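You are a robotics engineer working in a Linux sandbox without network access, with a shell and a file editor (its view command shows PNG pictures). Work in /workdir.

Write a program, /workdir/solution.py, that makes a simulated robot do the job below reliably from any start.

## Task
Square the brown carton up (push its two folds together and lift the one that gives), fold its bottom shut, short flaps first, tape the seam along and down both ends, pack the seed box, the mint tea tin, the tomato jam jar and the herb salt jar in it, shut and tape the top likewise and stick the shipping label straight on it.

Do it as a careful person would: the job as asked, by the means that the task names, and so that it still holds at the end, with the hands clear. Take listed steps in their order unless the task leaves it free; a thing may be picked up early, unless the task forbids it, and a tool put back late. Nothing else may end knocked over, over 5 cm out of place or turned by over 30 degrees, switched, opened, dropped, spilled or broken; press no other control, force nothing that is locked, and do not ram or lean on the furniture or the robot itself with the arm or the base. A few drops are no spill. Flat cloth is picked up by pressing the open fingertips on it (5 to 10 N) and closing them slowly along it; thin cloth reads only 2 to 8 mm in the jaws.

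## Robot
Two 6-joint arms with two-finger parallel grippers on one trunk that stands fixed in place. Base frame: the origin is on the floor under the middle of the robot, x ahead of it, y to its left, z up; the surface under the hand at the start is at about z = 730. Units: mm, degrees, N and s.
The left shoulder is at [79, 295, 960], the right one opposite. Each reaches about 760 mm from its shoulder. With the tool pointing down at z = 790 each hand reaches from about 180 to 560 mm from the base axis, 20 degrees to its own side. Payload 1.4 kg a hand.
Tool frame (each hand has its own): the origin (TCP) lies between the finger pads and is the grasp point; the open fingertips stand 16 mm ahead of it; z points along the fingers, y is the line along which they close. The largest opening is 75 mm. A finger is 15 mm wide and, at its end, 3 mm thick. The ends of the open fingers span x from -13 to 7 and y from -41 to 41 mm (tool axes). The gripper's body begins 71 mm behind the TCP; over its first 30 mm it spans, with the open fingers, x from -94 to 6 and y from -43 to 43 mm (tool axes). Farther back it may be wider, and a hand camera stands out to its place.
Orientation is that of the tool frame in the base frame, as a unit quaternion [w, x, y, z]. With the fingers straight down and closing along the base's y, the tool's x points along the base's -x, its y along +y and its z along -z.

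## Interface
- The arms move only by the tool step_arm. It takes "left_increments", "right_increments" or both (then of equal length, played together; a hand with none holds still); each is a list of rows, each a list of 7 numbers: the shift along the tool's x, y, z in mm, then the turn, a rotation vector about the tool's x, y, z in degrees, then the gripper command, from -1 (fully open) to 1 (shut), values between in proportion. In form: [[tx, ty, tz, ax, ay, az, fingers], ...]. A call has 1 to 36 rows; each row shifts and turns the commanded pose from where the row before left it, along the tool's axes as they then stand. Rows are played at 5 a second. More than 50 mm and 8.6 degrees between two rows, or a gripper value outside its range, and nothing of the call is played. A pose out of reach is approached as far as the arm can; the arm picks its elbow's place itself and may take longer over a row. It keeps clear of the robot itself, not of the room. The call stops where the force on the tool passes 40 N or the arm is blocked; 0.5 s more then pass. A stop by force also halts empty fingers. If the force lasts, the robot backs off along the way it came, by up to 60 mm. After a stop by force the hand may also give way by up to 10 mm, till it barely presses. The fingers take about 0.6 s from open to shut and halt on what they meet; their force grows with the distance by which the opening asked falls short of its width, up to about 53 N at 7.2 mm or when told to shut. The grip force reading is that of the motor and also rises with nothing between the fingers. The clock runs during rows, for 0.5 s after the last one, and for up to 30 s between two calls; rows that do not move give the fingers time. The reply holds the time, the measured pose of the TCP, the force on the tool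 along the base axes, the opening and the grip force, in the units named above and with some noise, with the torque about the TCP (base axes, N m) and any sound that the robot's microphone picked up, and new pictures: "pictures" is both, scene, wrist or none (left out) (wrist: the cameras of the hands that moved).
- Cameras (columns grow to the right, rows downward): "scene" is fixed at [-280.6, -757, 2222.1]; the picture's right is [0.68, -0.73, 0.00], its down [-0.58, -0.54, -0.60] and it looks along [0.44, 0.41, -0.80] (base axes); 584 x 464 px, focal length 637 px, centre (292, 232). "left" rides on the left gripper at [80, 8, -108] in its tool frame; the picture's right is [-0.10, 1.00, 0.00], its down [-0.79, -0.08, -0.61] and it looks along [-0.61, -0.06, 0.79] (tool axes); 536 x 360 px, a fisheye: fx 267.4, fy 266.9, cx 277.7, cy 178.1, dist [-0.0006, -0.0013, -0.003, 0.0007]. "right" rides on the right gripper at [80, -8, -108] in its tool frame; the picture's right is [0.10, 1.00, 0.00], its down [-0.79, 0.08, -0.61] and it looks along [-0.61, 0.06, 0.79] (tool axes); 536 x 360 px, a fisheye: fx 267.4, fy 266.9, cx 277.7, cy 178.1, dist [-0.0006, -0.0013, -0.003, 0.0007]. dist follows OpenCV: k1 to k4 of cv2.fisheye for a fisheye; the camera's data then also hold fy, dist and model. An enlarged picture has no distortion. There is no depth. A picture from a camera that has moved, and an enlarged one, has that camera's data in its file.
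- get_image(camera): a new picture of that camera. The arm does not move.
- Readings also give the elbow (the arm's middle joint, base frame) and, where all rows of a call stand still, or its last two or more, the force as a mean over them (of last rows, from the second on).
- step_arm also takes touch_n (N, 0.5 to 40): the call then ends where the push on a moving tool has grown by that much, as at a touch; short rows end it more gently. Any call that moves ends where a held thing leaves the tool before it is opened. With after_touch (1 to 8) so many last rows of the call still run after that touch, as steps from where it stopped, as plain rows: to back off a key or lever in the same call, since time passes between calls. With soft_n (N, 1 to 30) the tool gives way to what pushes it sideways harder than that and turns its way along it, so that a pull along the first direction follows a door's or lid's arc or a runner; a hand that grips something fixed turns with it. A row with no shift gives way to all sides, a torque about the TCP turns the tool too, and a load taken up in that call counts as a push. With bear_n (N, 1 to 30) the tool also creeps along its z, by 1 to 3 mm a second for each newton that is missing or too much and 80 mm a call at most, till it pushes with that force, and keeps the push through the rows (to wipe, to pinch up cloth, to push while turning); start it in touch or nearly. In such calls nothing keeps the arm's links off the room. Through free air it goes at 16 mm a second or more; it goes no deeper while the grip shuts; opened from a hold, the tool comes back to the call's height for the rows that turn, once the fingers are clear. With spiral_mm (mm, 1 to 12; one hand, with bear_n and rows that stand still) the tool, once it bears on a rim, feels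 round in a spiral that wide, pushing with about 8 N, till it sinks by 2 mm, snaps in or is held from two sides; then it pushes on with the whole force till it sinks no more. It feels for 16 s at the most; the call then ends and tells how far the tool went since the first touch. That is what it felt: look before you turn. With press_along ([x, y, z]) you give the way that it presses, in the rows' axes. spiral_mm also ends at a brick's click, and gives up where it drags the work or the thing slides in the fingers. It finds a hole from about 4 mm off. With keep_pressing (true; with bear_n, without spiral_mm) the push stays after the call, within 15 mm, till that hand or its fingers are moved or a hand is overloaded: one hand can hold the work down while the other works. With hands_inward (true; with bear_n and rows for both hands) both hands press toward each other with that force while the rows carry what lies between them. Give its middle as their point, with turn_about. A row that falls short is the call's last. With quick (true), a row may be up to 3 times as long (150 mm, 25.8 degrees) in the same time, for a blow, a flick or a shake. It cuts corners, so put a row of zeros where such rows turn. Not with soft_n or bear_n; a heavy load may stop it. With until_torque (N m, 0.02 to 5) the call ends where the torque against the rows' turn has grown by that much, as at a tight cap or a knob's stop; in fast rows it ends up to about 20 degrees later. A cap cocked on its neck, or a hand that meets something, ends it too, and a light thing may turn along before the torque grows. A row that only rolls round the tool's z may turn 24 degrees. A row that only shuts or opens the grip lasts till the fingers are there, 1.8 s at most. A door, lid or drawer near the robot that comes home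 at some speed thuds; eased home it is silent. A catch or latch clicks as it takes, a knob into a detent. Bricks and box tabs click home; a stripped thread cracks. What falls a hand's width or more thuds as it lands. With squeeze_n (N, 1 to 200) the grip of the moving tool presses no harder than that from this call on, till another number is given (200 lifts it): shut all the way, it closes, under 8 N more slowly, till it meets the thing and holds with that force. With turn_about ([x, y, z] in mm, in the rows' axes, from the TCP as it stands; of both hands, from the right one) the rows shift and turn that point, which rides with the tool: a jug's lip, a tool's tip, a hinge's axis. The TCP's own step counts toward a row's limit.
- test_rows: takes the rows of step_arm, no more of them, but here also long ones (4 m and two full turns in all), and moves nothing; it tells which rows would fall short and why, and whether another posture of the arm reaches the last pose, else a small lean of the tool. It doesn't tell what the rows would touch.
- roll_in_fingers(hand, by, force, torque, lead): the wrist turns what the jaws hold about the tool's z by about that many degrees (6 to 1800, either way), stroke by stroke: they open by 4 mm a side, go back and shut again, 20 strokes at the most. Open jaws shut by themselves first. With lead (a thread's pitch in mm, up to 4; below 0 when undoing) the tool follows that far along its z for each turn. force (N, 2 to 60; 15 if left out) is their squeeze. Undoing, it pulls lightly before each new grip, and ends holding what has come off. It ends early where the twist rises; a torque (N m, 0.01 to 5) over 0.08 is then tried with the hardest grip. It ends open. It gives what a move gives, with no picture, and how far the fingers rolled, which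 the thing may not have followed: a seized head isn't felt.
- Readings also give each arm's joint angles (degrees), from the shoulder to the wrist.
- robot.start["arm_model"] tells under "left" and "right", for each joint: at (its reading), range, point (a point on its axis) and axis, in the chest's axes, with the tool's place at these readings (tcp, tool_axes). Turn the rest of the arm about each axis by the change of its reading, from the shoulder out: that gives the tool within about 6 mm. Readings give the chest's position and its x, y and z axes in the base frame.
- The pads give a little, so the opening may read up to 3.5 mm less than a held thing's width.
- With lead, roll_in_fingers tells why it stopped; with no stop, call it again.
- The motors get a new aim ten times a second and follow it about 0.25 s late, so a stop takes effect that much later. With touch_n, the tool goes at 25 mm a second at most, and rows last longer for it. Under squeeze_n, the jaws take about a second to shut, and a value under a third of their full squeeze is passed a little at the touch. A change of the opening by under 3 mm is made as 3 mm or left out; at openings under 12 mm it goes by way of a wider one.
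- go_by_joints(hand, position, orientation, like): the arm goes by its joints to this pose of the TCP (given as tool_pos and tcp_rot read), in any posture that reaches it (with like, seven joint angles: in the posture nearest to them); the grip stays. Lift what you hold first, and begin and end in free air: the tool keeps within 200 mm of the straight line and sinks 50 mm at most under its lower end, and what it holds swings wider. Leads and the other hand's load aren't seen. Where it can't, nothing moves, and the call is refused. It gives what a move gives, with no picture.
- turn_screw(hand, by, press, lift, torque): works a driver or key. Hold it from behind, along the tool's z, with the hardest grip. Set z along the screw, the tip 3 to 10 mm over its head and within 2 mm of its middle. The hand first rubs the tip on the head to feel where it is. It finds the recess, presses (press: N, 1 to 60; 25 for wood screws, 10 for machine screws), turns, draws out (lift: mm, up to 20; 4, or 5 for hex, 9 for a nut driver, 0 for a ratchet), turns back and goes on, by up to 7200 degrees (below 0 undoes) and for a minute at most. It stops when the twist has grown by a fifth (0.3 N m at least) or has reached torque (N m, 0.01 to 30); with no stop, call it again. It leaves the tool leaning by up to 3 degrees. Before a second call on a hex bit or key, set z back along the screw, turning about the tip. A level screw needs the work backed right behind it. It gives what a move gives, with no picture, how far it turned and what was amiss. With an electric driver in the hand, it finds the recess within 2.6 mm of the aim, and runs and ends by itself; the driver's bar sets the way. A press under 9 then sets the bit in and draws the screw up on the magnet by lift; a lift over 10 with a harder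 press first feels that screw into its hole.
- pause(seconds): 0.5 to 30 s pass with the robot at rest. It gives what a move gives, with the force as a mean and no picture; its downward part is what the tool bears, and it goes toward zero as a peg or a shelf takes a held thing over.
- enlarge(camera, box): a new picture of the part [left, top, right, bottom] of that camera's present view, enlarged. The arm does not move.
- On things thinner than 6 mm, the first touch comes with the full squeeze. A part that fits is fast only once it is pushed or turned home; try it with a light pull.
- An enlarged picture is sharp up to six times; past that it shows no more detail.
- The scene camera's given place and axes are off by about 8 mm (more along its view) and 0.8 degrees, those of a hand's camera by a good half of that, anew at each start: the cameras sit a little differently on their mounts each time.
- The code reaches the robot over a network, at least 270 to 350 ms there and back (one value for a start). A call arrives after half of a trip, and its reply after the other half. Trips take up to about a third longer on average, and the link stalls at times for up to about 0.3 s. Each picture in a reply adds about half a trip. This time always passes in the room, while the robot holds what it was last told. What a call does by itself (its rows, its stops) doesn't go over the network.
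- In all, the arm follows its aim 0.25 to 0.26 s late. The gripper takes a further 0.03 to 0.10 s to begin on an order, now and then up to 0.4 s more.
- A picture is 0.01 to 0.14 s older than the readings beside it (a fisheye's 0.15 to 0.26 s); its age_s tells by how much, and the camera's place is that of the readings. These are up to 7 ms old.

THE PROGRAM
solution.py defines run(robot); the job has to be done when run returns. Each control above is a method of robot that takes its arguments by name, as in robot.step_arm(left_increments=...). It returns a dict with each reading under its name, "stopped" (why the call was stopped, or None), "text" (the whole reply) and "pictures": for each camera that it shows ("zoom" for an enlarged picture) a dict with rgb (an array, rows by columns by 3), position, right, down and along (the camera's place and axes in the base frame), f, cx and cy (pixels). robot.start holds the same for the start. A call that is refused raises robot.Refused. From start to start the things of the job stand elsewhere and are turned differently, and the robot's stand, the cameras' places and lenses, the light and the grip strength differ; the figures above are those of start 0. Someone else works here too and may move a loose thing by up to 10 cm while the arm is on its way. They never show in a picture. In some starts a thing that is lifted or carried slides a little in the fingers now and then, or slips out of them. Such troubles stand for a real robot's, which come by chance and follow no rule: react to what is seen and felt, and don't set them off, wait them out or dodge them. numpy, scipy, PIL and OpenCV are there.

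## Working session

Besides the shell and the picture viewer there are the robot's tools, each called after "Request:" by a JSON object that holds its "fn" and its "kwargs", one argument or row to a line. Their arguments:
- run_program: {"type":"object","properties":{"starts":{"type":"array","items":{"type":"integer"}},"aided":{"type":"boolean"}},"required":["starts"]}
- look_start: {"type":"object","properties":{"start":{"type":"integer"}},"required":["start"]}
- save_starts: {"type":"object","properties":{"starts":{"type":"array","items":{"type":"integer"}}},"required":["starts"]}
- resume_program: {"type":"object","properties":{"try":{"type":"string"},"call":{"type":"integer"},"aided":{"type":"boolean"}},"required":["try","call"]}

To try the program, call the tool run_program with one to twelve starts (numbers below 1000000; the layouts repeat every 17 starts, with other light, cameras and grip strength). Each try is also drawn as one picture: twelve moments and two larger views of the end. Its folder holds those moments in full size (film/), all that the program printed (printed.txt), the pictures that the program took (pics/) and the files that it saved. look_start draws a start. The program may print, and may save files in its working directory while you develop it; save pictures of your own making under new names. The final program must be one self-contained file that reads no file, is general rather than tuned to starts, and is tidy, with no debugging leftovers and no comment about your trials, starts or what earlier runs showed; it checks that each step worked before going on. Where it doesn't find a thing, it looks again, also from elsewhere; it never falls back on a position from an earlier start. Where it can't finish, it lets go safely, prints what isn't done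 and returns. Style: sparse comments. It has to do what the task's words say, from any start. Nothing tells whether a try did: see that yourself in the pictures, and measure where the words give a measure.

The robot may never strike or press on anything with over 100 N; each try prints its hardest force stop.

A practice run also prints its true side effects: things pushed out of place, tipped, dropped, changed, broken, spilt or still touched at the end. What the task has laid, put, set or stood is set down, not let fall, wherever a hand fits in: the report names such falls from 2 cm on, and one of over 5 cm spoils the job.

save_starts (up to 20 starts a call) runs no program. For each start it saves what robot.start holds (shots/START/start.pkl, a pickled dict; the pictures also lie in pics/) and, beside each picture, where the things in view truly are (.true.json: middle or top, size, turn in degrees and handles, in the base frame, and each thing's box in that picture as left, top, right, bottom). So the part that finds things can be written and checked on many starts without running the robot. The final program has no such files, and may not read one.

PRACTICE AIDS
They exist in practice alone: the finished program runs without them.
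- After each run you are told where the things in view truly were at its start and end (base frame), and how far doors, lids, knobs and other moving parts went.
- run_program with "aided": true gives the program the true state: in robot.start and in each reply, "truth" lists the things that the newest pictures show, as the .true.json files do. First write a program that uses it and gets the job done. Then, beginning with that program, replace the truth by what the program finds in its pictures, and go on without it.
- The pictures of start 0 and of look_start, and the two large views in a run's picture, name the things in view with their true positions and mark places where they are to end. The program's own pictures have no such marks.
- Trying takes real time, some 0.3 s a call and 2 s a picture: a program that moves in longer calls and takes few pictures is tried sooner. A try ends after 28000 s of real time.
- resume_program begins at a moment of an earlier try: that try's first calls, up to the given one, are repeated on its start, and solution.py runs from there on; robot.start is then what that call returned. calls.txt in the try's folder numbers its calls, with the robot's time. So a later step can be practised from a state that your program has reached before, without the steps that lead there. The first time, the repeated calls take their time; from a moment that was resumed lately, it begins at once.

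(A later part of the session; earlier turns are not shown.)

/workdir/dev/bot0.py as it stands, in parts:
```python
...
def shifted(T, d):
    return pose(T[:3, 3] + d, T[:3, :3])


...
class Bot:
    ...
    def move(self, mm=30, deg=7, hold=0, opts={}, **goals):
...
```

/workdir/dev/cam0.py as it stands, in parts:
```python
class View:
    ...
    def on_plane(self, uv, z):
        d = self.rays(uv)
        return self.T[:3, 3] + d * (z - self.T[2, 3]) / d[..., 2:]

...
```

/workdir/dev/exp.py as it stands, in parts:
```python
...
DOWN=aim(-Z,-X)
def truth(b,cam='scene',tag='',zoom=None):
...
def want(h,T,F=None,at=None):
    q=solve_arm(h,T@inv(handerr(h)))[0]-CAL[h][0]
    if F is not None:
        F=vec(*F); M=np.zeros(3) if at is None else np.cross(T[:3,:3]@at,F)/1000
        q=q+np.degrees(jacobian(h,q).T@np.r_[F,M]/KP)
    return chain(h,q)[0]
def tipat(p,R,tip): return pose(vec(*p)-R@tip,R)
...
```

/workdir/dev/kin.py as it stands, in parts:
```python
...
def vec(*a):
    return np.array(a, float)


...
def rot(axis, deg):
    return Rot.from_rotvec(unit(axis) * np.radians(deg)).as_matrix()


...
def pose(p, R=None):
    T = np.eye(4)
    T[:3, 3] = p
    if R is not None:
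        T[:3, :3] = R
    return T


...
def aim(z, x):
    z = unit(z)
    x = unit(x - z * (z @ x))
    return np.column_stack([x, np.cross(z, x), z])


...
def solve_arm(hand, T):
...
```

```bash
cd /workdir; cat dev/bot0.py dev/cam0.py dev/exp.py; cat /tmp/t.py
```

```text
def read_pose(r, hand):
    w, x, y, z = r[hand + '_tcp_rot']
    return pose(r[hand + '_tool_pos'], Rot.from_quat([x, y, z, w]).as_matrix())


def blend(A, B, t):
    return pose(A[:3, 3] + t * (B[:3, 3] - A[:3, 3]), A[:3, :3] @ from_rotvec(t * rotvec(A[:3, :3].T @ B[:3, :3])))


def shifted(T, d):
    return pose(T[:3, 3] + d, T[:3, :3])


def gap(A, B):
    return np.linalg.norm(A[:3, 3] - B[:3, 3]), np.linalg.norm(rotvec(A[:3, :3].T @ B[:3, :3]))


def cam_mount(hand):
    s = SIDE[hand]
    along, right = unit((-0.61, -0.06 * s, 0.79)), vec(-0.1 * s, 1, 0)
    return pose((80, 8 * s, -108), aim(along, right))


class Bot:
    def __init__(self, robot):
        self.robot, self.last = robot, robot.start
        self.cmd = {h: read_pose(robot.start, h) for h in SIDE}
        self.grip = {h: -1.0 if robot.start[h + '_width'] > 70 else 1.0 for h in SIDE}

    def at(self, hand):
        return read_pose(self.last, hand)

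    def play(self, paths, **opts):
        n = max(len(p) for p in paths.values())
        for h, p in paths.items():
            m = min((solve_arm(h, T) for T in p), key=lambda v: v[1])
            if m[1] < 0:
                print('IK!', h, m)
        for k in range(0, n, 36):
            rows = {}
            for h, path in paths.items():
                path = (path + [path[-1]] * (n - len(path)))[k:k + 36]
                rows[h + '_increments'] = []
                for T in path:
                    D = inv(self.cmd[h]) @ T
                    rows[h + '_increments'].append([*map(float, D[:3, 3]), *map(float, rotvec(D[:3, :3])), float(self.grip[h])])
                    self.cmd[h] = T
            self.last = self.robot.step_arm(**rows, **opts)
            if self.last['stopped']:
                print('STOP', self.last['stopped'])
                for h in paths:
                    self.cmd[h] = self.at(h)
                return False
        return True

    def move(self, mm=30, deg=7, hold=0, opts={}, **goals):
        goals = {h: g if isinstance(g, list) else [g] for h, g in goals.items()}
        paths, now = {h: [] for h in goals}, dict(self.cmd)
        for k in range(max(len(g) for g in goals.values())):
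            to = {h: g[min(k, len(g) - 1)] for h, g in goals.items()}
            n = max(int(np.ceil(max(gap(now[h], T)[0] / mm, gap(now[h], T)[1] / deg, 0.01))) for h, T in to.items())
            for h, T in to.items():
                paths[h] += [blend(now[h], T, (i + 1) / n) for i in range(n)]
                now[h] = T
        return self.play({h: p + [p[-1]] * hold for h, p in paths.items()}, **opts)

    def by_joints(self, hand, T, **k):
        qa, qb = solve_arm(hand, self.cmd[hand])[0], solve_arm(hand, T)[0]
        n = int(np.ceil(max(np.abs(qb - qa).max() / 4, 1)))
        return self.move(mm=45, deg=8, **k, **{hand: [chain(hand, qa + (qb - qa) * (i + 1) / n)[0] for i in range(n)]})

    def jaws(self, hand, width, hold=3, **opts):
        self.grip[hand] = 1 - 2 * width / 75
        return self.play({hand: [self.cmd[hand]] * hold}, **opts)

    def touch(self, hand, d, reach=30, force=6, step=3):
        d = unit(d)
        self.move(hold=2, **{hand: self.cmd[hand]})
        f0 = vec(*self.last[hand + '_mean force'])
        for k in range(int(reach / step)):
            self.move(hold=2, **{hand: shifted(self.cmd[hand], d * step)})
            f = -(vec(*self.last[hand + '_mean force']) - f0) @ d
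            if f > force:
                return shifted(self.at(hand), -d * f / 9)

    def show(self, tag=''):
        r = self.last
        print(tag, r['clock'], *[f"| {h[0]} {np.round(r[h + '_tool_pos'], 1)} e{np.round(self.at(h)[:3, 3] - self.cmd[h][:3, 3], 1)} F{r[h + '_force']} w{r[h + '_width']}" for h in SIDE])


def look_pose(hand, target, dist, az, el, lean=20):
    """Tool pose whose camera sees target from dist, looking along azimuth az and el degrees down."""
    d = rot(Z, az) @ rot(Y, el) @ X
    best = None
    for spin in range(-180, 180, 10):
        R = rot(d, spin) @ aim(d, rot(Z, az) @ Y)
        C = pose(target - d * dist, R @ rot(X, -lean))
        T = C @ inv(cam_mount(hand))
        m = min(solve_arm(hand, T)[1], 12) - abs(spin) * 0.01
        if T[2, 3] > 760 and (best is None or m > best[0]):
            best = m, T
    return best


class View:
    def __init__(self, pic, T=None):
        self.rgb = pic['rgb']
        self.T = pose(pic['position'], aim(np.asarray(pic['along']), np.asarray(pic['right']))) if T is None else T
        self.f, self.c = vec(pic['f'], pic.get('fy', pic['f'])), vec(pic['cx'], pic['cy'])
        self.k = np.asarray(pic['dist']) if pic.get('model') == 'fisheye' else None

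    def project(self, P):
        q = apply(inv(self.T), P)
        if self.k is None:
            return q[..., :2] / np.maximum(q[..., 2:], 1e-3) * self.f + self.c - 0.5
        r = np.maximum(np.linalg.norm(q[..., :2], axis=-1, keepdims=True), 1e-9)
        t = np.minimum(np.arctan2(r, q[..., 2:]), 1.5)
        return q[..., :2] / r * t * np.polyval([*self.k[::-1], 1], t * t) * self.f + self.c - 0.5

    def rays(self, uv):
        m = (np.asarray(uv, float) + 0.5 - self.c) / self.f
        if self.k is None:
            d = np.concatenate([m, np.ones_like(m[..., :1])], -1)
        else:
            r = t = np.maximum(np.linalg.norm(m, axis=-1, keepdims=True), 1e-9)
            for _ in range(4):
                t = r / np.polyval([*self.k[::-1], 1], t * t)
            d = np.concatenate([m / r * np.sin(t), np.cos(t)], -1)
        return d @ self.T[:3, :3].T / np.linalg.norm(d, axis=-1, keepdims=True)

    def on_plane(self, uv, z):
        d = self.rays(uv)
        return self.T[:3, 3] + d * (z - self.T[2, 3]) / d[..., 2:]

    def warp(self, F, xs, ys, img=None):
        gx, gy = np.meshgrid(xs, ys)
        uv = self.project(apply(F, np.stack([gx, gy, 0 * gx], -1))).astype(np.float32)
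        return cv2.remap(self.rgb if img is None else img, uv[..., 0], uv[..., 1], cv2.INTER_LINEAR)

import pickle
np.set_printoptions(precision=1,suppress=True,linewidth=150)
DOWN=aim(-Z,-X)
def truth(b,cam='scene',tag='',zoom=None):
    r=b.robot.get_image(camera=cam) if zoom is None else b.robot.enlarge(camera=cam,box=zoom)
    T={t['name'].replace('brown carton','c').replace(' flap','').replace(' ','_'):t for t in r['truth']}
    b.T=getattr(b,'T',{}); b.T.update(T)
    s=''
    for n,t in T.items():
        if n=='c' or 'gun' in n or 'label' in n and 'ship' in n and getattr(b,'lab',0): s+=f" {n}:{t['centre']},y{t['yaw']},t{t['tilt']}"
        elif 'now' in t: s+=f" {n[2]}{n.split('_')[2][0]}={t['now']:.0f}"
    print(tag,s)
    return r
class Log:
    def __init__(s,robot): s.r=robot; s.start=robot.start; s.Refused=robot.Refused; s.L=[]; s.b=None
    def __getattr__(s,n):
        def f(**k):
            r=getattr(s.r,n)(**k); s.L.append((n,{**{h:T.copy() for h,T in s.b.cmd.items()},'grip':dict(s.b.grip)},r)); return r
        return f
def run(robot):
    g=Log(robot); b=g.b=Bot(g)
    if robot.start['clock']>0:
        e=min((l for l in pickle.load(open(f'/workdir/runs/{FROM}/log.pkl','rb'))[1] if 'clock' in l[2]),key=lambda l:abs(l[2]['clock']-robot.start['clock']))
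        b.cmd={h:e[1][h] for h in SIDE}; b.grip=e[1].get('grip',b.grip); print('resumed',e[2]['clock'],robot.start['clock'])
    try: main(b)
    finally: pickle.dump((robot.start,g.L),open('log.pkl','wb'))
CAL={'right':([-0.18,1.44,-1.44,1.17,0.18,1.07],[8.88,6.78,-7.73],[0.15,-0.74,2.37],[7,4.3,-6.1]),'left':([0.7,0.72,-0.06,-1.73,1.27,0.66],[4.19,0.9,-3.98],[-0.52,-0.35,-1.87],[4.3,2.5,0.4])}
KP=vec(250,400,250,20,15,9)
def handerr(h): return pose(CAL[h][1],from_rotvec(CAL[h][2]))@pose(-vec(*CAL[h][3]))
def real(h,T): return chain(h,solve_arm(h,T)[0]+CAL[h][0])[0]@handerr(h)
def want(h,T,F=None,at=None):
    q=solve_arm(h,T@inv(handerr(h)))[0]-CAL[h][0]
    if F is not None:
        F=vec(*F); M=np.zeros(3) if at is None else np.cross(T[:3,:3]@at,F)/1000
        q=q+np.degrees(jacobian(h,q).T@np.r_[F,M]/KP)
    return chain(h,q)[0]
def tipat(p,R,tip): return pose(vec(*p)-R@tip,R)
def st(b,tag='',**tips):
    print(tag,b.last['clock'],*[f"{h[0]} {apply(real(h,b.at(h)),t)} F{vec(*b.last.get(h+'_mean force',b.last[h+'_force']))} w{b.last[h+'_width']}" for h,t in tips.items()])
def main(b):
    x=410; yl=-22; yr=-412
    RL=lambda t: rot(X,-t)@DOWN
    RR=lambda t: rot(X,t)@rot(Y,-12)@DOWN
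    tl,tr=vec(0,37.5,16),vec(5,3,16)
    L=lambda y,z,t,F=None: want('left',tipat((x,y,z),RL(t),tl),F,tl)
    R=lambda y,z,t,F=None: want('right',tipat((x,y,z),RR(t),tr),F,tr)
    S=lambda tag='': st(b,tag,left=tl,right=tr)
    b.grip['right']=1; b.jaws('left',25); tl=vec(0,12.5,16)
    b.move(left=L(yl+12,850,18),right=R(yr-8,850,10))
    b.move(left=L(yl+12,738,18),right=R(yr-8,738,10),hold=2)
    b.move(right=R(yr-8,728,10,(0,0,-15)),left=L(yl+12,730,18),hold=3,mm=5);S()
    b.move(left=L(yl-12,730,18,(0,-6,1)),hold=3,mm=5);S();truth(b)
    b.move(left=L(yl-12,760,15,(0,-8,0)),hold=3,mm=5);S();truth(b)
    for F in range(11,40,3):
        b.move(right=R(yr-8,728,10,(0,0.7*F,-15)),left=L(yl-12,760,15,(0,-F,-0.08*F)),mm=5,hold=3);S(F);truth(b)
        if b.T['c_left_wall']['now']>10: break
```

View /workdir/start0/pics/000_scene.png

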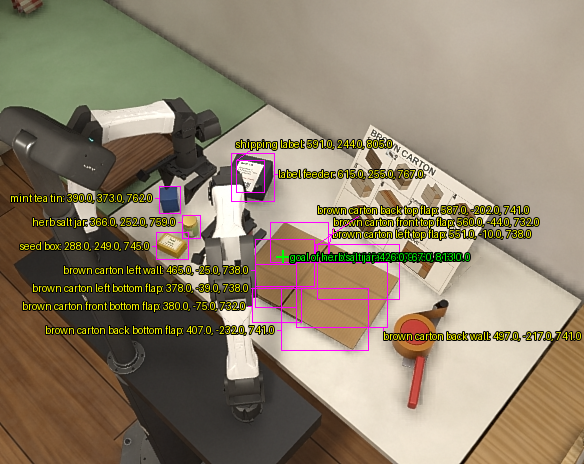

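```bash
cd /workdir; python3 -c "
import json
for t in json.load(open('shots/4/pics/'+[f for f in __import__('os').listdir('shots/4/pics') if 'scene' in f and 'true' in f][0])): print(t)
" 2>&1 | cut -c1-420; ls runs runs/012_start4 runs/012_start4/film; cat runs/012_start4/calls.txt | tail -8; cat runs/012_start4/printed.txt; cat dev/lib0.py dev/sheet.py
```

```text
time_s
things
runs:
002_start8
003_start4
004_start4
005_start4
006_start4
007_start4
008_start4
009_start4
010_start4
011_start4
012_start4

runs/012_start4:
calls.txt
film
film.png
log.pkl
pics
printed.txt
solution.py

runs/012_start4/film:
00_0s.png
01_7s.png
02_12s.png
03_16s.png
04_19s.png
05_23s.png
06_26s.png
07_30s.png
08_32s.png
09_35s.png
10_39s.png
11_40s.png
21 32.2 s step_arm
22 32.5 s get_image
23 34.5 s step_arm
24 34.8 s get_image
25 36.8 s step_arm
26 37.1 s get_image
27 39.1 s step_arm
28 39.5 s get_image
 8.9 l [411.2  -8.4 731.4] F[-0.3  0.   1.4] w24.6 r [ 404.2 -420.6  726.7] F[-0.1 -0.4 12.9] w0.0
 12.2 l [411.2 -37.3 734.5] F[-2.4  7.8  2. ] w24.9 r [ 404.3 -420.6  726.7] F[-0.7 -0.  12.9] w0.0
  c:[410.0, -146.0, 732.0],y-90.0,t0 lw=2 rw=2 lb=0 lt=0 bw=178 rb=-0 red_tape_gun:[444.0, -550.0, 759.0],y5.0,t0 fb=0 ft=0
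 15.4 l [406.9 -38.2 759.1] F[-0.4  6.7 -1.5] w25.2 r [ 404.3 -420.6  726.7] F[-1.  -0.2 13.2] w0.0
  c:[406.0, -146.0, 748.0],y-89.0,t4 lw=2 lb=0 lt=0 bw=178 rb=-0 red_tape_gun:[444.0, -550.0, 759.0],y5.0,t0 fb=0 ft=0 bt=0
11 18.4 l [404.7 -39.1 761. ] F[-2.1  9.7 -0.6] w25.2 r [ 404.3 -417.3  726.8] F[-1.8 -6.1 14. ] w0.0
  c:[405.0, -147.0, 750.0],y-89.0,t4 lw=2 rw=2 lb=0 lt=0 bw=178 rb=-0 red_tape_gun:[444.0, -550.0, 759.0],y5.0,t0 fb=0 ft=0
14 20.7 l [403.5 -39.9 761.2] F[-1.1 10.8 -0.9] w25.5 r [ 403.7 -416.7  726.9] F[-1.5 -7.9 14.8] w0.0
  c:[404.0, -147.0, 750.0],y-89.0,t4 lw=2 rw=2 lb=0 lt=0 bw=178 rb=-0 red_tape_gun:[444.0, -550.0, 759.0],y5.0,t0 fb=0 ft=0
17 23.0 l [401.8 -40.6 760.9] F[ 2.9  9.2 -0.4] w25.5 r [ 403.4 -415.7  726.6] F[ -1.9 -10.9  15.5] w0.0
  c:[403.0, -147.0, 749.0],y-89.0,t4 lw=2 lb=0 lt=0 bw=178 rb=-0 red_tape_gun:[444.0, -550.0, 759.0],y5.0,t0 fb=0 ft=0 bt=0
20 25.3 l [401.5 -41.9 764.4] F[-4.  18.   0.2] w25.8 r [ 403.3 -415.1  726.5] F[ -2.3 -12.1  15.9] w0.0
  c:[403.0, -147.0, 752.0],y-89.0,t4 lw=2 lb=0 lt=0 bw=178 rb=-0 red_tape_gun:[444.0, -550.0, 759.0],y5.0,t0 fb=0 ft=-0 bt=0
23 27.6 l [399.3 -42.8 763.3] F[-2.8 18.9 -0.4] w26.1 r [ 403.8 -414.1  726.9] F[ -3.1 -14.9  14.9] w0.0
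  c:[401.0, -147.0, 751.0],y-88.0,t4 lw=2 rw=2 lb=0 lt=0 bw=178 rb=-0 red_tape_gun:[444.0, -550.0, 759.0],y5.0,t0 fb=0 ft=-0
26 29.9 l [397.7 -43.5 762.7] F[ 3.5 15.4 -0.1] w26.1 r [ 403.3 -413.6  726.4] F[ -2.1 -16.2  16. ] w0.0
  c:[400.0, -147.0, 750.0],y-88.0,t4 lw=2 lb=0 lt=0 bw=178 rb=-0 red_tape_gun:[444.0, -550.0, 759.0],y5.0,t0 fb=0 ft=-0 bt=0
29 32.2 l [397.  -45.3 763.3] F[-2.1 22.4  0.2] w26.4 r [ 402.5 -412.6  726.2] F[ -2.1 -18.   14.6] w0.0
  c:[400.0, -147.0, 745.0],y-88.0,t7 lw=8 lb=0 lt=0 bw=172 rb=-0 red_tape_gun:[444.0, -550.0, 759.0],y5.0,t0 fb=0 ft=0 bt=0
32 34.5 l [396.7 -45.9 763.9] F[ 2.8 20.6  0.3] w26.4 r [ 401.8 -411.6  725.8] F[ -3.2 -20.9  14.8] w0.0
  c:[400.0, -147.0, 745.0],y-88.0,t7 lw=8 rw=8 lb=0 lt=0 bw=172 rb=-0 red_tape_gun:[444.0, -550.0, 759.0],y5.0,t0 fb=0 ft=0
35 36.8 l [396.  -47.1 765.2] F[ 3.6 22.9  0.8] w26.7 r [ 401.5 -411.1  725.8] F[ -3.7 -22.2  15.1] w0.0
  c:[400.0, -147.0, 746.0],y-88.0,t7 lw=9 rw=9 lb=0 lt=0 bw=171 rb=-0 red_tape_gun:[444.0, -550.0, 759.0],y5.0,t0 fb=0 ft=0
38 39.1 l [395.5 -48.  765.7] F[-0.5 28.4  1.4] w27.0 r [ 401.5 -410.3  725.7] F[ -2.4 -25.3  15.7] w0.0
  c:[399.0, -147.0, 746.0],y-88.0,t7 lw=9 lb=0 lt=0 bw=171 rb=-0 red_tape_gun:[444.0, -550.0, 759.0],y5.0,t0 fb=0 ft=0 bt=0
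import pickle, sys, json, glob, os
sys.path.insert(0,'/workdir/dev')
for f in ('kin','bot0','cam0'): exec(open(f'/workdir/dev/{f}.py').read())
from sheet import sheet
np.set_printoptions(precision=1,suppress=True,linewidth=150)
def grid(im,xs,ys,step=20):
    im=np.ascontiguousarray(im[:,:,::-1]); ov=im.copy()
    for v in range(-1000,1000,step):
        if min(xs)<=v<=max(xs):
            i=int(np.argmin(abs(xs-v))); cv2.line(ov,(i,0),(i,len(ys)),(255,0,0),1); cv2.putText(im,str(v),(i+1,len(ys)-4),0,0.35,(0,0,0),1)
        if min(ys)<=v<=max(ys):
            i=int(np.argmin(abs(ys-v))); cv2.line(ov,(0,i),(len(xs),i),(255,0,0),1); cv2.putText(im,str(v),(1,i-2),0,0.35,(0,0,0),1)
    return cv2.addWeighted(im,0.75,ov,0.25,0)
import sys, cv2, numpy as np
def sheet(files, out, cols=3, scale=1.0, labels=None):
    ims=[cv2.imread(f) if isinstance(f,str) else f for f in files]
    ims=[cv2.resize(i,None,fx=scale,fy=scale,interpolation=cv2.INTER_AREA if scale<1 else cv2.INTER_CUBIC) for i in ims]
    h=max(i.shape[0] for i in ims); w=max(i.shape[1] for i in ims)
    rows=(len(ims)+cols-1)//cols
    S=np.zeros((rows*h,cols*w,3),np.uint8)
    for k,i in enumerate(ims):
        r,c=divmod(k,cols); S[r*h:r*h+i.shape[0],c*w:c*w+i.shape[1]]=i
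        t=labels[k] if labels else (files[k].split('/')[-1] if isinstance(files[k],str) else str(k))
        cv2.putText(S,str(t),(c*w+3,r*h+14),0,0.45,(0,0,0),3);cv2.putText(S,str(t),(c*w+3,r*h+14),0,0.45,(0,255,255),1)
    cv2.imwrite(out,S)
if __name__=='__main__':
    sheet(sys.argv[4:],sys.argv[1],int(sys.argv[2]),float(sys.argv[3]))
```

```bash
cd /workdir; python3 -c "
import json,glob
for t in json.load(open(glob.glob('shots/4/pics/*scene*true*')[0]))['things']: print(t)
" 2>&1 | cut -c1-520; ls pics runs/012_start4/pics | head -30
```

```text
{'name': 'brown carton', 'centre': [410.0, -137.0, 732.0], 'size': [230.0, 101.0, 4.0], 'yaw': -90.0, 'tilt': 0, 'foot_top_z': [730.0, 733.0]}
{'name': 'seed box', 'centre': [415.0, 60.0, 745.0], 'size': [75.0, 48.0, 30.0], 'yaw': -82.0, 'tilt': 0, 'foot_top_z': [730.0, 760.0], 'box': [250, 201, 282, 233]}
{'name': 'brown carton inside', 'top': [365.0, -137.0, 813.0], 'size': [218.0, 148.0], 'yaw': -90.0}
{'name': 'mint tea tin', 'centre': [280.0, 249.0, 762.0], 'size': [54.0, 54.0, 64.0], 'yaw': 134.0, 'tilt': 0, 'foot_top_z': [730.0, 794.0], 'box': [175, 163, 206, 198]}
{'name': 'tomato jam jar', 'centre': [281.0, 71.0, 761.0], 'size': [52.0, 52.0, 62.0], 'yaw': -89.0, 'tilt': 0, 'foot_top_z': [730.0, 792.0], 'box': [196, 204, 221, 238]}
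{'name': 'herb salt jar', 'centre': [371.0, 170.0, 759.0], 'size': [46.0, 46.0, 58.0], 'yaw': 123.0, 'tilt': 0, 'foot_top_z': [730.0, 788.0], 'box': [225, 178, 240, 205]}
{'name': 'shipping label', 'centre': [545.0, 128.0, 805.0], 'size': [76.0, 114.0, 0.0], 'yaw': -90.0, 'tilt': 0, 'foot_top_z': [804.0, 806.0], 'box': [286, 158, 334, 182]}
{'name': 'brown carton left bottom flap', 'centre': [323.0, -102.0, 738.0], 'handles': [[290.0, -127.0, 739.0]], 'moves': 'turns', 'axis': [0.0, -1.0, 0.03], 'pivot': [363.0, -102.0, 738.0], 'now': 0.0, 'shut_open': [90.0, 0.0], 'box': [220, 246, 280, 303]}
{'name': 'brown carton front bottom flap', 'centre': [319.0, -137.0, 732.0], 'handles': [[286.0, -100.0, 732.0]], 'moves': 'turns', 'axis': [0.0, 1.0, 0.0], 'pivot': [359.0, -137.0, 732.0], 'now': 0.0, 'shut_open': [90.0, 0.0], 'box': [219, 256, 278, 333]}
{'name': 'brown carton left wall', 'centre': [410.0, -102.0, 738.0], 'moves': 'turns', 'axis': [-1.0, 0.0, 0.0], 'pivot': [410.0, -182.0, 739.0], 'now': 2.0, 'shut_open': [90.0, 0.0], 'box': [255, 235, 324, 292]}
{'name': 'brown carton back bottom flap', 'centre': [319.0, -297.0, 741.0], 'handles': [[287.0, -334.0, 741.0]], 'moves': 'turns', 'axis': [0.0, -1.0, 0.0], 'pivot': [359.0, -297.0, 741.0], 'now': 0.0, 'shut_open': [90.0, 0.0], 'box': [239, 294, 326, 404]}
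{'name': 'brown carton left top flap', 'centre': [497.0, -102.0, 738.0], 'handles': [[530.0, -102.0, 738.0]], 'moves': 'turns', 'axis': [0.0, 1.0, -0.03], 'pivot': [457.0, -102.0, 738.0], 'now': 0.0, 'shut_open': [90.0, 0.0], 'box': [296, 228, 359, 279]}
{'name': 'brown carton back wall', 'centre': [410.0, -297.0, 741.0], 'moves': 'turns', 'axis': [-1.0, 0.0, 0.0], 'pivot': [410.0, -412.0, 739.0], 'now': 178.0, 'shut_open': [90.0, 0.0], 'box': [278, 279, 383, 390]}
{'name': 'brown carton front top flap', 'centre': [501.0, -137.0, 732.0], 'handles': [[534.0, -137.0, 732.0]], 'moves': 'turns', 'axis': [0.0, -1.0, 0.0], 'pivot': [461.0, -137.0, 732.0], 'now': 0.0, 'shut_open': [90.0, 0.0], 'box': [327, 229, 360, 280]}
{'name': 'brown carton right bottom flap', 'centre': [323.0, -332.0, 735.0], 'handles': [[290.0, -306.0, 734.0]], 'moves': 'turns', 'axis': [0.0, 1.0, -0.03], 'pivot': [363.0, -332.0, 735.0], 'now': -0.0, 'shut_open': [90.0, 0.0], 'box': [282, 388, 326, 405]}
{'name': 'brown carton right wall', 'centre': [410.0, -332.0, 735.0], 'moves': 'turns', 'axis': [-1.0, 0.0, 0.0], 'pivot': [410.0, -252.0, 733.0], 'now': 2.0, 'shut_open': [90.0, 0.0], 'box': [329, 371, 381, 390]}
pics:

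runs/012_start4/pics:
000_left.json
000_left.png
000_right.json
000_right.png
000_scene.json
000_scene.png
008_scene.json
008_scene.png
010_scene.json
010_scene.png
012_scene.json
012_scene.png
014_scene.json
014_scene.png
016_scene.json
016_scene.png
018_scene.json
018_scene.png
020_scene.json
020_scene.png
022_scene.json
022_scene.png
024_scene.json
024_scene.png
026_scene.json
026_scene.png
028_scene.json
```

View /workdir/runs/012_start4/film/11_40s.png

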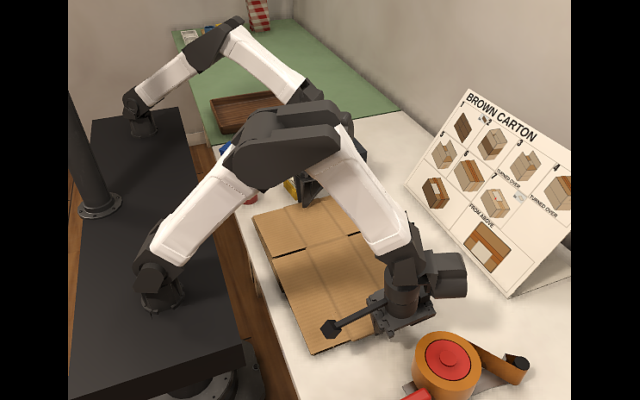

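```bash
cd /workdir; cat > /tmp/a.py <<'E'
exec(open('dev/lib0.py').read())
for s in range(17):
    T={}
    for f in glob.glob(f'shots/{s}/pics/*true*'):
        for t in json.load(open(f))['things']: T[t['name']]=t
    c=T['brown carton']; o=vec(*c['centre'][:2]); a=c['yaw']+90; R=rot(Z,-a)[:2,:2]
    def rel(n): return np.round(R@(vec(*T[n]['centre'][:2])-o)).astype(int) if n in T else None
    g=T.get('red tape gun')
    print(s,o.astype(int),int(a),'gun',g and (vec(*g['centre'][:2]).astype(int),g['yaw']),rel('red tape gun'),'lab',T.get('shipping label',{}).get('centre'),T.get('shipping label',{}).get('yaw'),rel('shipping label'),*[rel(n) for n in('seed box','mint tea tin','tomato jam jar','herb salt jar')])
E
python3 /tmp/a.py; python3 dev/sheet.py dev/v/a.png 4 0.62 $(for s in 0 1 2 3 5 6 7 8 9 10 11 12 13 14 15 16; do ls shots/$s/pics/*scene.png; done)
```

```text
0 [470 -60] 10 gun None None lab [591.0, 244.0, 805.0] -64.0 [172 278] [-126  336] [ -4 440] [ 33 192] [-48 325]
1 [ 439 -191] 20 gun None None lab [597.0, 36.0, 805.0] -114.0 [226 159] [ 55 190] [ 11 449] [-54 249] [ 79 349]
2 [ 514 -158] -6 gun None None lab [698.0, 141.0, 805.0] -116.0 [152 317] [185 168] [-144  300] [-25 197] [-27 327]
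3 [360 -37] 0 gun None None lab [495.0, 228.0, 805.0] -90.0 [135 265] [  2 227] [-136  294] [-143  161] [ 20 354]
4 [ 410 -137] 0 gun None None lab [545.0, 128.0, 805.0] -90.0 [135 265] [  5 197] [-130  386] [-129  208] [-39 307]Traceback (most recent call last):
  File "/tmp/a.py", line 6, in <module>
    c=T['brown carton']; o=vec(*c['centre'][:2]); a=c['yaw']+90; R=rot(Z,-a)[:2,:2]
      ~^^^^^^^^^^^^^^^^
KeyError: 'brown carton'
```

View /workdir/dev/v/a.png

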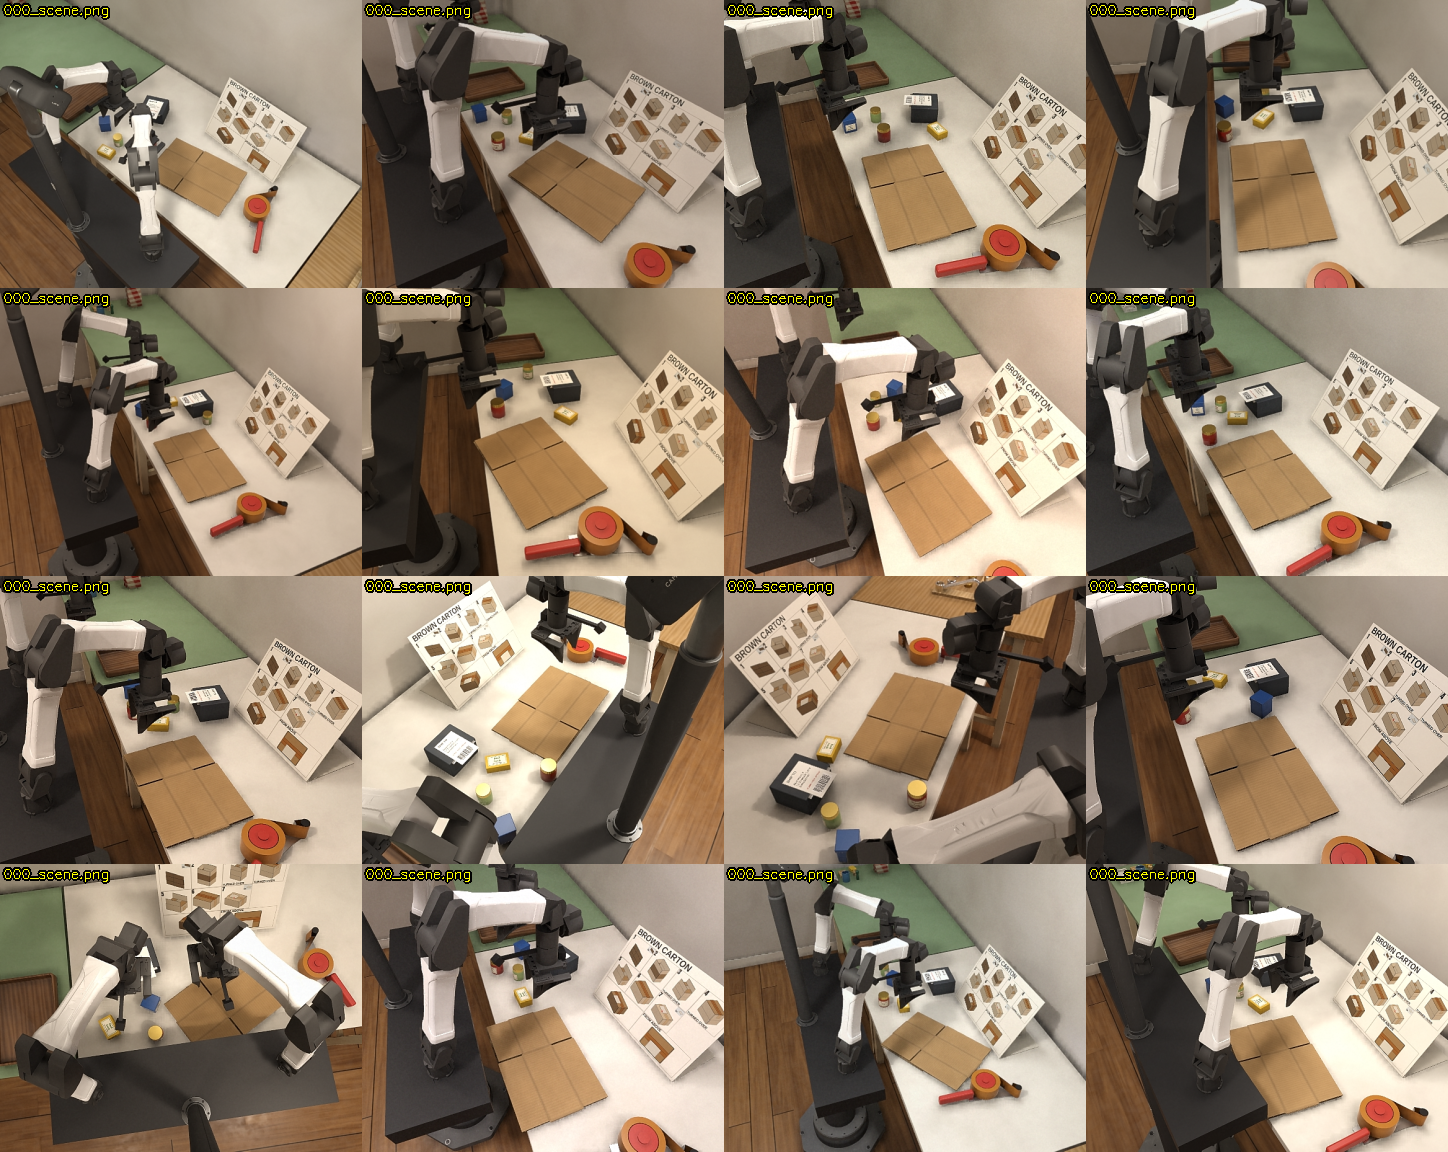

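```bash
cd /workdir; cat > /tmp/a.py <<'E'
exec(open('dev/lib0.py').read())
for s in range(17):
    T={}
    for f in glob.glob(f'shots/{s}/pics/*true*'):
        for t in json.load(open(f))['things']: T[t['name']]=t
    st=pickle.load(open(f'shots/{s}/start.pkl','rb'))
    if 'brown carton' in T:
        c=T['brown carton']; o=vec(*c['centre'][:2]); a=c['yaw']+90
    else:
        c=T['brown carton back wall']; a=np.degrees(np.arctan2(-c['axis'][1],-c['axis'][0])); o=vec(*c['centre'][:2])+160*(rot(Z,a)@Y)[:2]
    R=rot(Z,-a)[:2,:2]
    def rel(n): return np.round(R@(vec(*T[n]['centre'][:2])-o)).astype(int) if n in T else None
    V=View(st['pictures']['scene']); im=st['pictures']['scene']['rgb'].astype(int)
    red=((im[...,0]>1.9*im[...,1])&(im[...,0]>1.9*im[...,2])&(im[...,0]>120)).astype(np.uint8)
    n,l,S,C=cv2.connectedComponentsWithStats(red)
    G=[(V.on_plane(C[i],780)[:2].astype(int),int(S[i,4])) for i in range(1,n) if S[i,4]>150]
    print(s,o.astype(int),int(a),'lab',vec(*T.get('shipping label',{}).get('centre',[0,0]))[:2],T.get('shipping label',{}).get('yaw'),rel('shipping label'),*[rel(n) for n in('seed box','mint tea tin','tomato jam jar','herb salt jar')],*[g[0] for g in G if g[0][1]<-200],[n for n in T if 'gun' in n])
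E
python3 /tmp/a.py
```

```text
0 [470 -60] 10 lab [591. 244.] -64.0 [172 278] [-126  336] [ -4 440] [ 33 192] [-48 325] [ 499 -460] [ 392 -542] []
1 [ 439 -191] 20 lab [597.  36.] -114.0 [226 159] [ 55 190] [ 11 449] [-54 249] [ 79 349] [ 452 -614] []
2 [ 514 -158] -6 lab [698. 141.] -116.0 [152 317] [185 168] [-144  300] [-25 197] [-27 327] [ 630 -530] [ 496 -541] []
3 [360 -37] 0 lab [495. 228.] -90.0 [135 265] [  2 227] [-136  294] [-143  161] [ 20 354] [ 436 -426] []
4 [ 410 -137] 0 lab [545. 128.] -90.0 [135 265] [  5 197] [-130  386] [-129  208] [-39 307] [ 479 -533] [ 404 -568] []
5 [510 -87] 0 lab [645. 178.] -90.0 [135 265] [ 50 360] [-105  332] [-94 229] [160 152] [ 581 -493] [ 452 -540] []
6 [468 -92] 16 lab [651. 180.] -92.0 [251 211] [205  65] [ 68 304] [  0 208] [217 385] [ 604 -422] [ 473 -452] []
7 [ 407 -204] 13 lab [596.  52.] -82.0 [242 207] [ 94 231] [122 352] [-34 236] [ 28 344] [ 543 -609] []
8 [ 460 -137] 0 lab [595. 128.] -90.0 [135 265] [ 38 225] [-76 349] [-99 155] [  9 321] [ 524 -536] [ 396 -587] []
9 [ 453 -174] 2 lab [659.  65.] -98.0 [214 232] [ 31 211] [  7 434] [-27 307] [120 285] [ 562 -547] []
10 [ 360 -237] 0 lab [495.  28.] -90.0 [135 265] [ 23 213] [-134  380] [-132  156] [-18 327] [ 401 -611] [ 276 -621] []
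11 [510 -87] 0 lab [645. 178.] -90.0 [135 265] [170 122] [-28 373] [-126  182] [ 51 317] [ 567 -471] []
12 [460 -37] 0 lab [595. 228.] -90.0 [135 265] [  5 362] [ 98 152] [-144  213] [-90 315] [ 540 -429] []
13 [ 255 -105] 29 lab [452. 114.] -80.0 [278  96] [179 315] [157 146] [ 61 196] [303 271] [ 359 -517] [ 242 -583] []
14 [ 336 -209] 3 lab [526. 102.] -70.0 [206 301] [ 35 192] [121 448] [-10 390] [ 60 317] [ 515 -610] []
15 [ 397 -143] 33 lab [582. 162.] -95.0 [321 155] [114 187] [218 336] [ 74 272] [253 422] [ 561 -470] [ 427 -502] []
16 [ 335 -155] -10 lab [506. 190.] -104.0 [108 369] [ 27 203] [-107  341] [-126  157] [-25 296] [ 451 -561] [ 322 -591] []
```

```bash
cd /workdir; cat > /tmp/a.py <<'E'
exec(open('dev/lib0.py').read())
ROLLER=vec(141.5,-49,0)
def gun_pose(P,u,phi):
    c,s=np.cos(np.radians(phi)),np.sin(np.radians(phi))
    R=aim(np.cross(Z,u),-(c*u+s*Z)); return pose(P-R@ROLLER,R)
def grasp(beta,flip,gx=-80):
    R=rot(Y,-beta)@aim(-Z,-X*flip); return pose((gx,-17,0),R)
print(grasp(40,1)[:3,2])
def path(c,u,top):
    a,e=c-127*u,c+127*u
    return [gun_pose(a+Z*(top-55),u,100),gun_pose(a+Z*(top+12),u,100),gun_pose(c+Z*(top+12),u,60),gun_pose(e+Z*(top+12),u,38),gun_pose(e+Z*(top-55),u,35),gun_pose(e+Z*(top-55),u,70)]
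def marg(T):
    q,m=solve_arm('right',T); 
    w=T[:3,3]-166*T[:3,2]-44*T[:3,0]
    return min(m,(np.hypot(w[0]-60,w[1]+300)-100)/3)
for flip in (1,-1):
  for beta in (-20,0,25,40,55):
    G=grasp(beta,flip); print('flip',flip,'beta',beta)
    for c in ((280,-170),(350,-220),(350,-100),(420,-150),(500,-150),(480,-60)):
        ok=[]
        for psi in range(-180,180,10):
            u=rot(Z,psi)@X
            m=min(marg(T@G) for top in (911,831) for T in path(vec(*c,0),u,top))
            if m>0: ok.append(f'{psi}:{m:.0f}')
        print('   ',c,*ok)
E
python3 /tmp/a.py
```

```text
[ 0.6  0.  -0.8]
flip 1 beta -20
    (280, -170)
    (350, -220)
    (350, -100)
    (420, -150)
    (500, -150)
    (480, -60)
flip 1 beta 0
    (280, -170)
    (350, -220)
    (350, -100)
    (420, -150)
    (500, -150)
    (480, -60)
flip 1 beta 25
    (280, -170)
    (350, -220)
    (350, -100)
    (420, -150)
    (500, -150)
    (480, -60)
flip 1 beta 40
    (280, -170)
    (350, -220)
    (350, -100)
    (420, -150)
    (500, -150)
    (480, -60)
flip 1 beta 55
    (280, -170)
    (350, -220)
    (350, -100)
    (420, -150)
    (500, -150)
    (480, -60)
flip -1 beta -20
    (280, -170)
    (350, -220)
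    (350, -100)
    (420, -150)
    (500, -150)
    (480, -60)
flip -1 beta 0
    (280, -170) 110:6 120:9 130:2
    (350, -220) 90:5 100:14 110:8 120:0
    (350, -100) 100:4 110:12 120:18 130:10 140:2
    (420, -150) 80:3 90:10 100:19 110:19 120:11 130:2
    (500, -150) 90:22 100:27 110:23 120:14 130:5
    (480, -60) 100:13 110:28 120:26 130:17 140:7
flip -1 beta 25
    (280, -170) 130:9 140:7
    (350, -220) 100:10 110:13 120:14 130:14 140:7
    (350, -100) 120:14 130:16 140:18 150:16
    (420, -150) 110:16 120:20 130:22 140:3
    (500, -150) 110:22 120:13
    (480, -60) 120:15 130:10
flip -1 beta 40
    (280, -170)
    (350, -220)
    (350, -100) 140:4
    (420, -150) 120:8
    (500, -150)
    (480, -60)
flip -1 beta 55
    (280, -170)
    (350, -220)
    (350, -100)
    (420, -150)
    (500, -150)
    (480, -60)
```

```bash
cd /workdir
cat > dev/mk.sh <<'E'
cd /workdir; cat dev/kin.py dev/bot0.py dev/cam0.py dev/exp.py /tmp/t.py > solution.py; python3 -c "import ast;ast.parse(open('solution.py').read())"
E
cat > /tmp/t.py <<'E'
FROM='012_start4'
def main(b):
    x=402; yp=-262; yr=-412
    RL=lambda t: rot(X,-t)@DOWN
    RR=lambda t: rot(X,t)@rot(Y,-12)@DOWN
    tl,tr=vec(0,12.5,16),vec(5,3,16)
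    L=lambda y,z,t,F=None: want('left',tipat((x,y,z),RL(t),tl),F,tl)
    R=lambda y,z,t,F=None: want('right',tipat((410,y,z),RR(t),tr),F,tr)
    S=lambda tag='': st(b,tag,left=tl,right=tr)
    def arc(th,F,t):
        c,s=np.cos(np.radians(th)),np.sin(np.radians(th))
        return L(yp+226*c,729+226*s,t,(0,-F,0))
    for th,F,t,tr_ in ((12,18,15,10),(18,12,15,10),(26,8,18,5),(35,6,22,0),(45,5,26,-8),(60,4,32,-15),(75,3,40,-25),(88,2,45,-30)):
        b.move(left=arc(th,F,t),right=R(yr-6,728,tr_,(0,0.7*F,-12)),mm=8,deg=3,hold=3);S(th);truth(b)
    b.move(left=shifted(b.cmd['left'],vec(0,25,25)),mm=5,hold=3);truth(b)
    b.move(left=shifted(b.cmd['left'],vec(0,90,0)),mm=10,hold=3);truth(b)
    b.robot.pause(seconds=5);truth(b)
E
sh dev/mk.sh
```

```text
(no output)
```

Request:
{"fn": "resume_program", "kwargs": {
  "try": "runs/012_start4",
  "call": 27,
  "aided": true
}}

```text
start 4: the program ran to its end; ended at 75 s after 22 calls; force stops 1, the hardest at 47 N; side effects: parcel back is still touched; picture: runs/013_start4/film.png
truly, at the start (base frame, mm): brown carton middle [410.0, -137.0, 732.0], turned -90.0 degrees; seed box middle [415.0, 60.0, 745.0], turned -82.0 degrees; brown carton inside top [365.0, -137.0, 813.0], turned -90.0 degrees; mint tea tin middle [280.0, 249.0, 762.0], turned 134.0 degrees; tomato jam jar middle [281.0, 71.0, 761.0], turned -89.0 degrees; herb salt jar middle [371.0, 170.0, 759.0], turned 123.0 degrees; shipping label middle [545.0, 128.0, 805.0], turned -90.0 degrees; brown carton left bottom flap middle [323.0, -102.0, 738.0], turned to 0.0 degrees (shut 90.0, open 0.0); brown carton front bottom flap middle [319.0, -137.0, 732.0], turned to 0.0 degrees (shut 90.0, open 0.0); brown carton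 left wall middle [410.0, -102.0, 738.0], turned to 2.0 degrees (shut 90.0, open 0.0); brown carton back bottom flap middle [319.0, -297.0, 741.0], turned to 0.0 degrees (shut 90.0, open 0.0); brown carton left top flap middle [497.0, -102.0, 738.0], turned to 0.0 degrees (shut 90.0, open 0.0); brown carton back wall middle [410.0, -297.0, 741.0], turned to 178.0 degrees (shut 90.0, open 0.0); brown carton front top flap middle [501.0, -137.0, 732.0], turned to 0.0 degrees (shut 90.0, open 0.0); brown carton right bottom flap middle [323.0, -332.0, 735.0], turned to -0.0 degrees (shut 90.0, open 0.0); brown carton right wall middle [410.0, -332.0, 735.0], turned to 2.0 degrees (shut 90.0, open 0.0)
truly, at the end (base frame, mm): brown carton middle [384.0, -157.0, 732.0], turned -84.0 degrees; seed box middle [415.0, 60.0, 745.0], turned -82.0 degrees; brown carton inside top [339.0, -161.0, 814.0], turned -84.0 degrees; mint tea tin middle [280.0, 249.0, 762.0], turned 134.0 degrees; tomato jam jar middle [281.0, 71.0, 761.0], turned -89.0 degrees; herb salt jar middle [371.0, 170.0, 759.0], turned 123.0 degrees; shipping label middle [545.0, 128.0, 805.0], turned -90.0 degrees; brown carton right wall middle [403.0, -350.0, 746.0], turned to 10.0 degrees (shut 90.0, open 0.0); red tape gun middle [444.0, -550.0, 759.0], turned 5.0 degrees; brown carton right bottom flap middle [316.0, -359.0, 746.0], turned to 0.1 degrees (shut 90.0, open 0.0); brown carton back wall middle [400.0, -314.0, 763.0], turned to 170.0 degrees (shut 90.0, open 0.0); brown carton right top flap middle [490.0, -341.0, 745.0], turned to -0.2 degrees (shut 90.0, open 0.0); brown carton back bottom flap middle [309.0, -323.0, 763.0], turned to 0.0 degrees (shut 90.0, open 0.0); brown carton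 back top flap middle [491.0, -304.0, 763.0], turned to 0.9 degrees (shut 90.0, open 0.0); brown carton left wall middle [380.0, -121.0, 750.0], turned to 10.0 degrees (shut 90.0, open 0.0); brown carton left top flap middle [467.0, -112.0, 749.0], turned to 0.2 degrees (shut 90.0, open 0.0)
truly, parts that move: brown carton left bottom flap turns from 90 (shut) to 0 (open) degrees: 0 at the start, 0 to 0.1 on the way, 0.1 at the end; brown carton front bottom flap turns from 90 (shut) to 0 (open) degrees: 0 at the start, 0 to 0 on the way, -0 at the end; brown carton left wall turns from 90 (shut) to 0 (open) degrees: 2 at the start, 2 to 56.7 on the way, 10 at the end; brown carton back bottom flap turns from 90 (shut) to 0 (open) degrees: 0 at the start, 0 to 0 on the way, 0 at the end; brown carton left top flap turns from 90 (shut) to 0 (open) degrees: 0 at the start, 0 to 0.2 on the way, 0.2 at the end; brown carton back wall turns from 90 (shut) to 0 (open) degrees: 178 at the start, 123.3 to 178 on the way, 170 at the end; brown carton front top flap turns from 90 (shut) to 0 (open) degrees: 0 at the start, 0 to 0 on the way, 0 at the end; brown carton right bottom flap turns from 90 (shut) to 0 (open) degrees: -0 at the start, -0 to 0.1 on the way, 0.1 at the end
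 lb=0 lt=0 bw=168 rb=-0 red_tape_gun:[444.0, -550.0, 759.0],y5.0,t0 fb=0 ft=0 bt=0
18 44.3 l [392.1 -47.1 797.8] F[ 0.8 10.9 -0.4] w25.5 r [ 404.5 -416.9  727.2] F[ -0.3 -10.   13.5] w0.0
  c:[396.0, -150.0, 763.0],y-87.0,t16 lw=17 lb=0 lt=0 bw=163 rb=0 red_tape_gun:[444.0, -550.0, 759.0],y5.0,t0 fb=0 ft=0 bt=0
26 47.0 l [398.5 -54.  825.1] F[ 0.1  8.  -0.3] w25.2 r [ 405.  -417.3  726.8] F[ 0.2 -7.  13.3] w0.0
  c:[400.0, -153.0, 777.0],y-88.0,t23 lw=25 lb=0 lt=0 bw=155 rb=0 red_tape_gun:[444.0, -550.0, 759.0],y5.0,t0 fb=-0 bt=0 ft=0
35 49.7 l [398.7 -67.9 855.6] F[-0.3  8.4  1.6] w25.2 r [ 405.5 -417.5  726.6] F[-1.9 -5.   9.1] w0.0
  c:[400.0, -159.0, 792.0],y-88.0,t32 lw=33 lb=0 lt=0 bw=147 rt=0 rb=0 red_tape_gun:[444.0, -550.0, 759.0],y5.0,t0 bt=0 bb=0
45 52.6 l [399.5 -94.2 892.3] F[-3.7 11.3  4.6] w24.9 r [ 405.6 -417.4  726.3] F[ 1.1 -5.2 10.3] w0.0
  c:[400.0, -171.0, 812.0],y-88.0,t44 lw=45 bw=135 lb=0 lt=0 rt=0 rb=0 red_tape_gun:[444.0, -550.0, 759.0],y5.0,t0 bt=0 bb=0
IK! left (array([42.9, 67.8, 13.8, 74.2, 64. , 46.4]), np.float64(-0.1199771267243932))
60 55.9 l [ 395.9 -129.   921.6] F[-0.1 12.3  4.8] w25.2 r [ 406.4 -423.2  730. ] F[ -1.3 -10.8  17. ] w0.0
  c:[399.0, -190.0, 827.0],y-87.0,t55 lw=55 bw=125 lb=0 lt=0 rb=0 red_tape_gun:[444.0, -550.0, 759.0],y5.0,t0 bt=0 bb=0 fb=-0
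IK! left (array([45.3, 67.9, 13.8, 66.7, 60.8, 51.5]), np.float64(-0.11998248588122351))
75 58.9 l [ 387.7 -141.6  926.1] F[ 1.7 24.6 14. ] w25.8 r [ 402.3 -438.8  741. ] F[ -5.2 -17.5  29.9] w0.0
  c:[392.0, -193.0, 829.0],y-85.0,t57 lw=57 bw=123 lb=0 lt=0 red_tape_gun:[444.0, -550.0, 759.0],y5.0,t0 rb=0 bb=0 bt=4 fb=-0
IK! left (array([47.9, 69.4, 13.8, 59.9, 59.8, 55.9]), np.float64(-0.11997759946262931))
STOP stopped in row 3 (left hand): the force on the tool passed its limit at 47 N (the readings are from after the stop); the commanded pose is now the measured one
88 60.8 l [ 382.  -133.   926.6] F[2.7 0.9 0.5] w24.9 r [ 403.6 -446.2  746.9] F[-1.3 -2.4  4.9] w0.0
  c:[384.0, -192.0, 831.0],y-83.0,t55 lw=53 bw=127 lb=0 lt=0 red_tape_gun:[444.0, -550.0, 759.0],y5.0,t0 rb=0 bb=0 bt=1 fb=-0
  c:[384.0, -157.0, 732.0],y-84.0,t0 rw=10 red_tape_gun:[444.0, -550.0, 759.0],y5.0,t0 rb=0 bw=170 rt=-0 bb=0 bt=1 lw=10 lb=0
  c:[384.0, -157.0, 732.0],y-84.0,t0 rw=10 red_tape_gun:[444.0, -550.0, 759.0],y5.0,t0 rb=0 bw=170 rt=-0 bb=0 bt=1 lw=10 lt=0
  c:[384.0, -157.0, 732.0],y-84.0,t0 rw=10 red_tape_gun:[444.0, -550.0, 759.0],y5.0,t0 rb=0 bw=170 rt=-0 bb=0 bt=1 lw=10 lt=0
```

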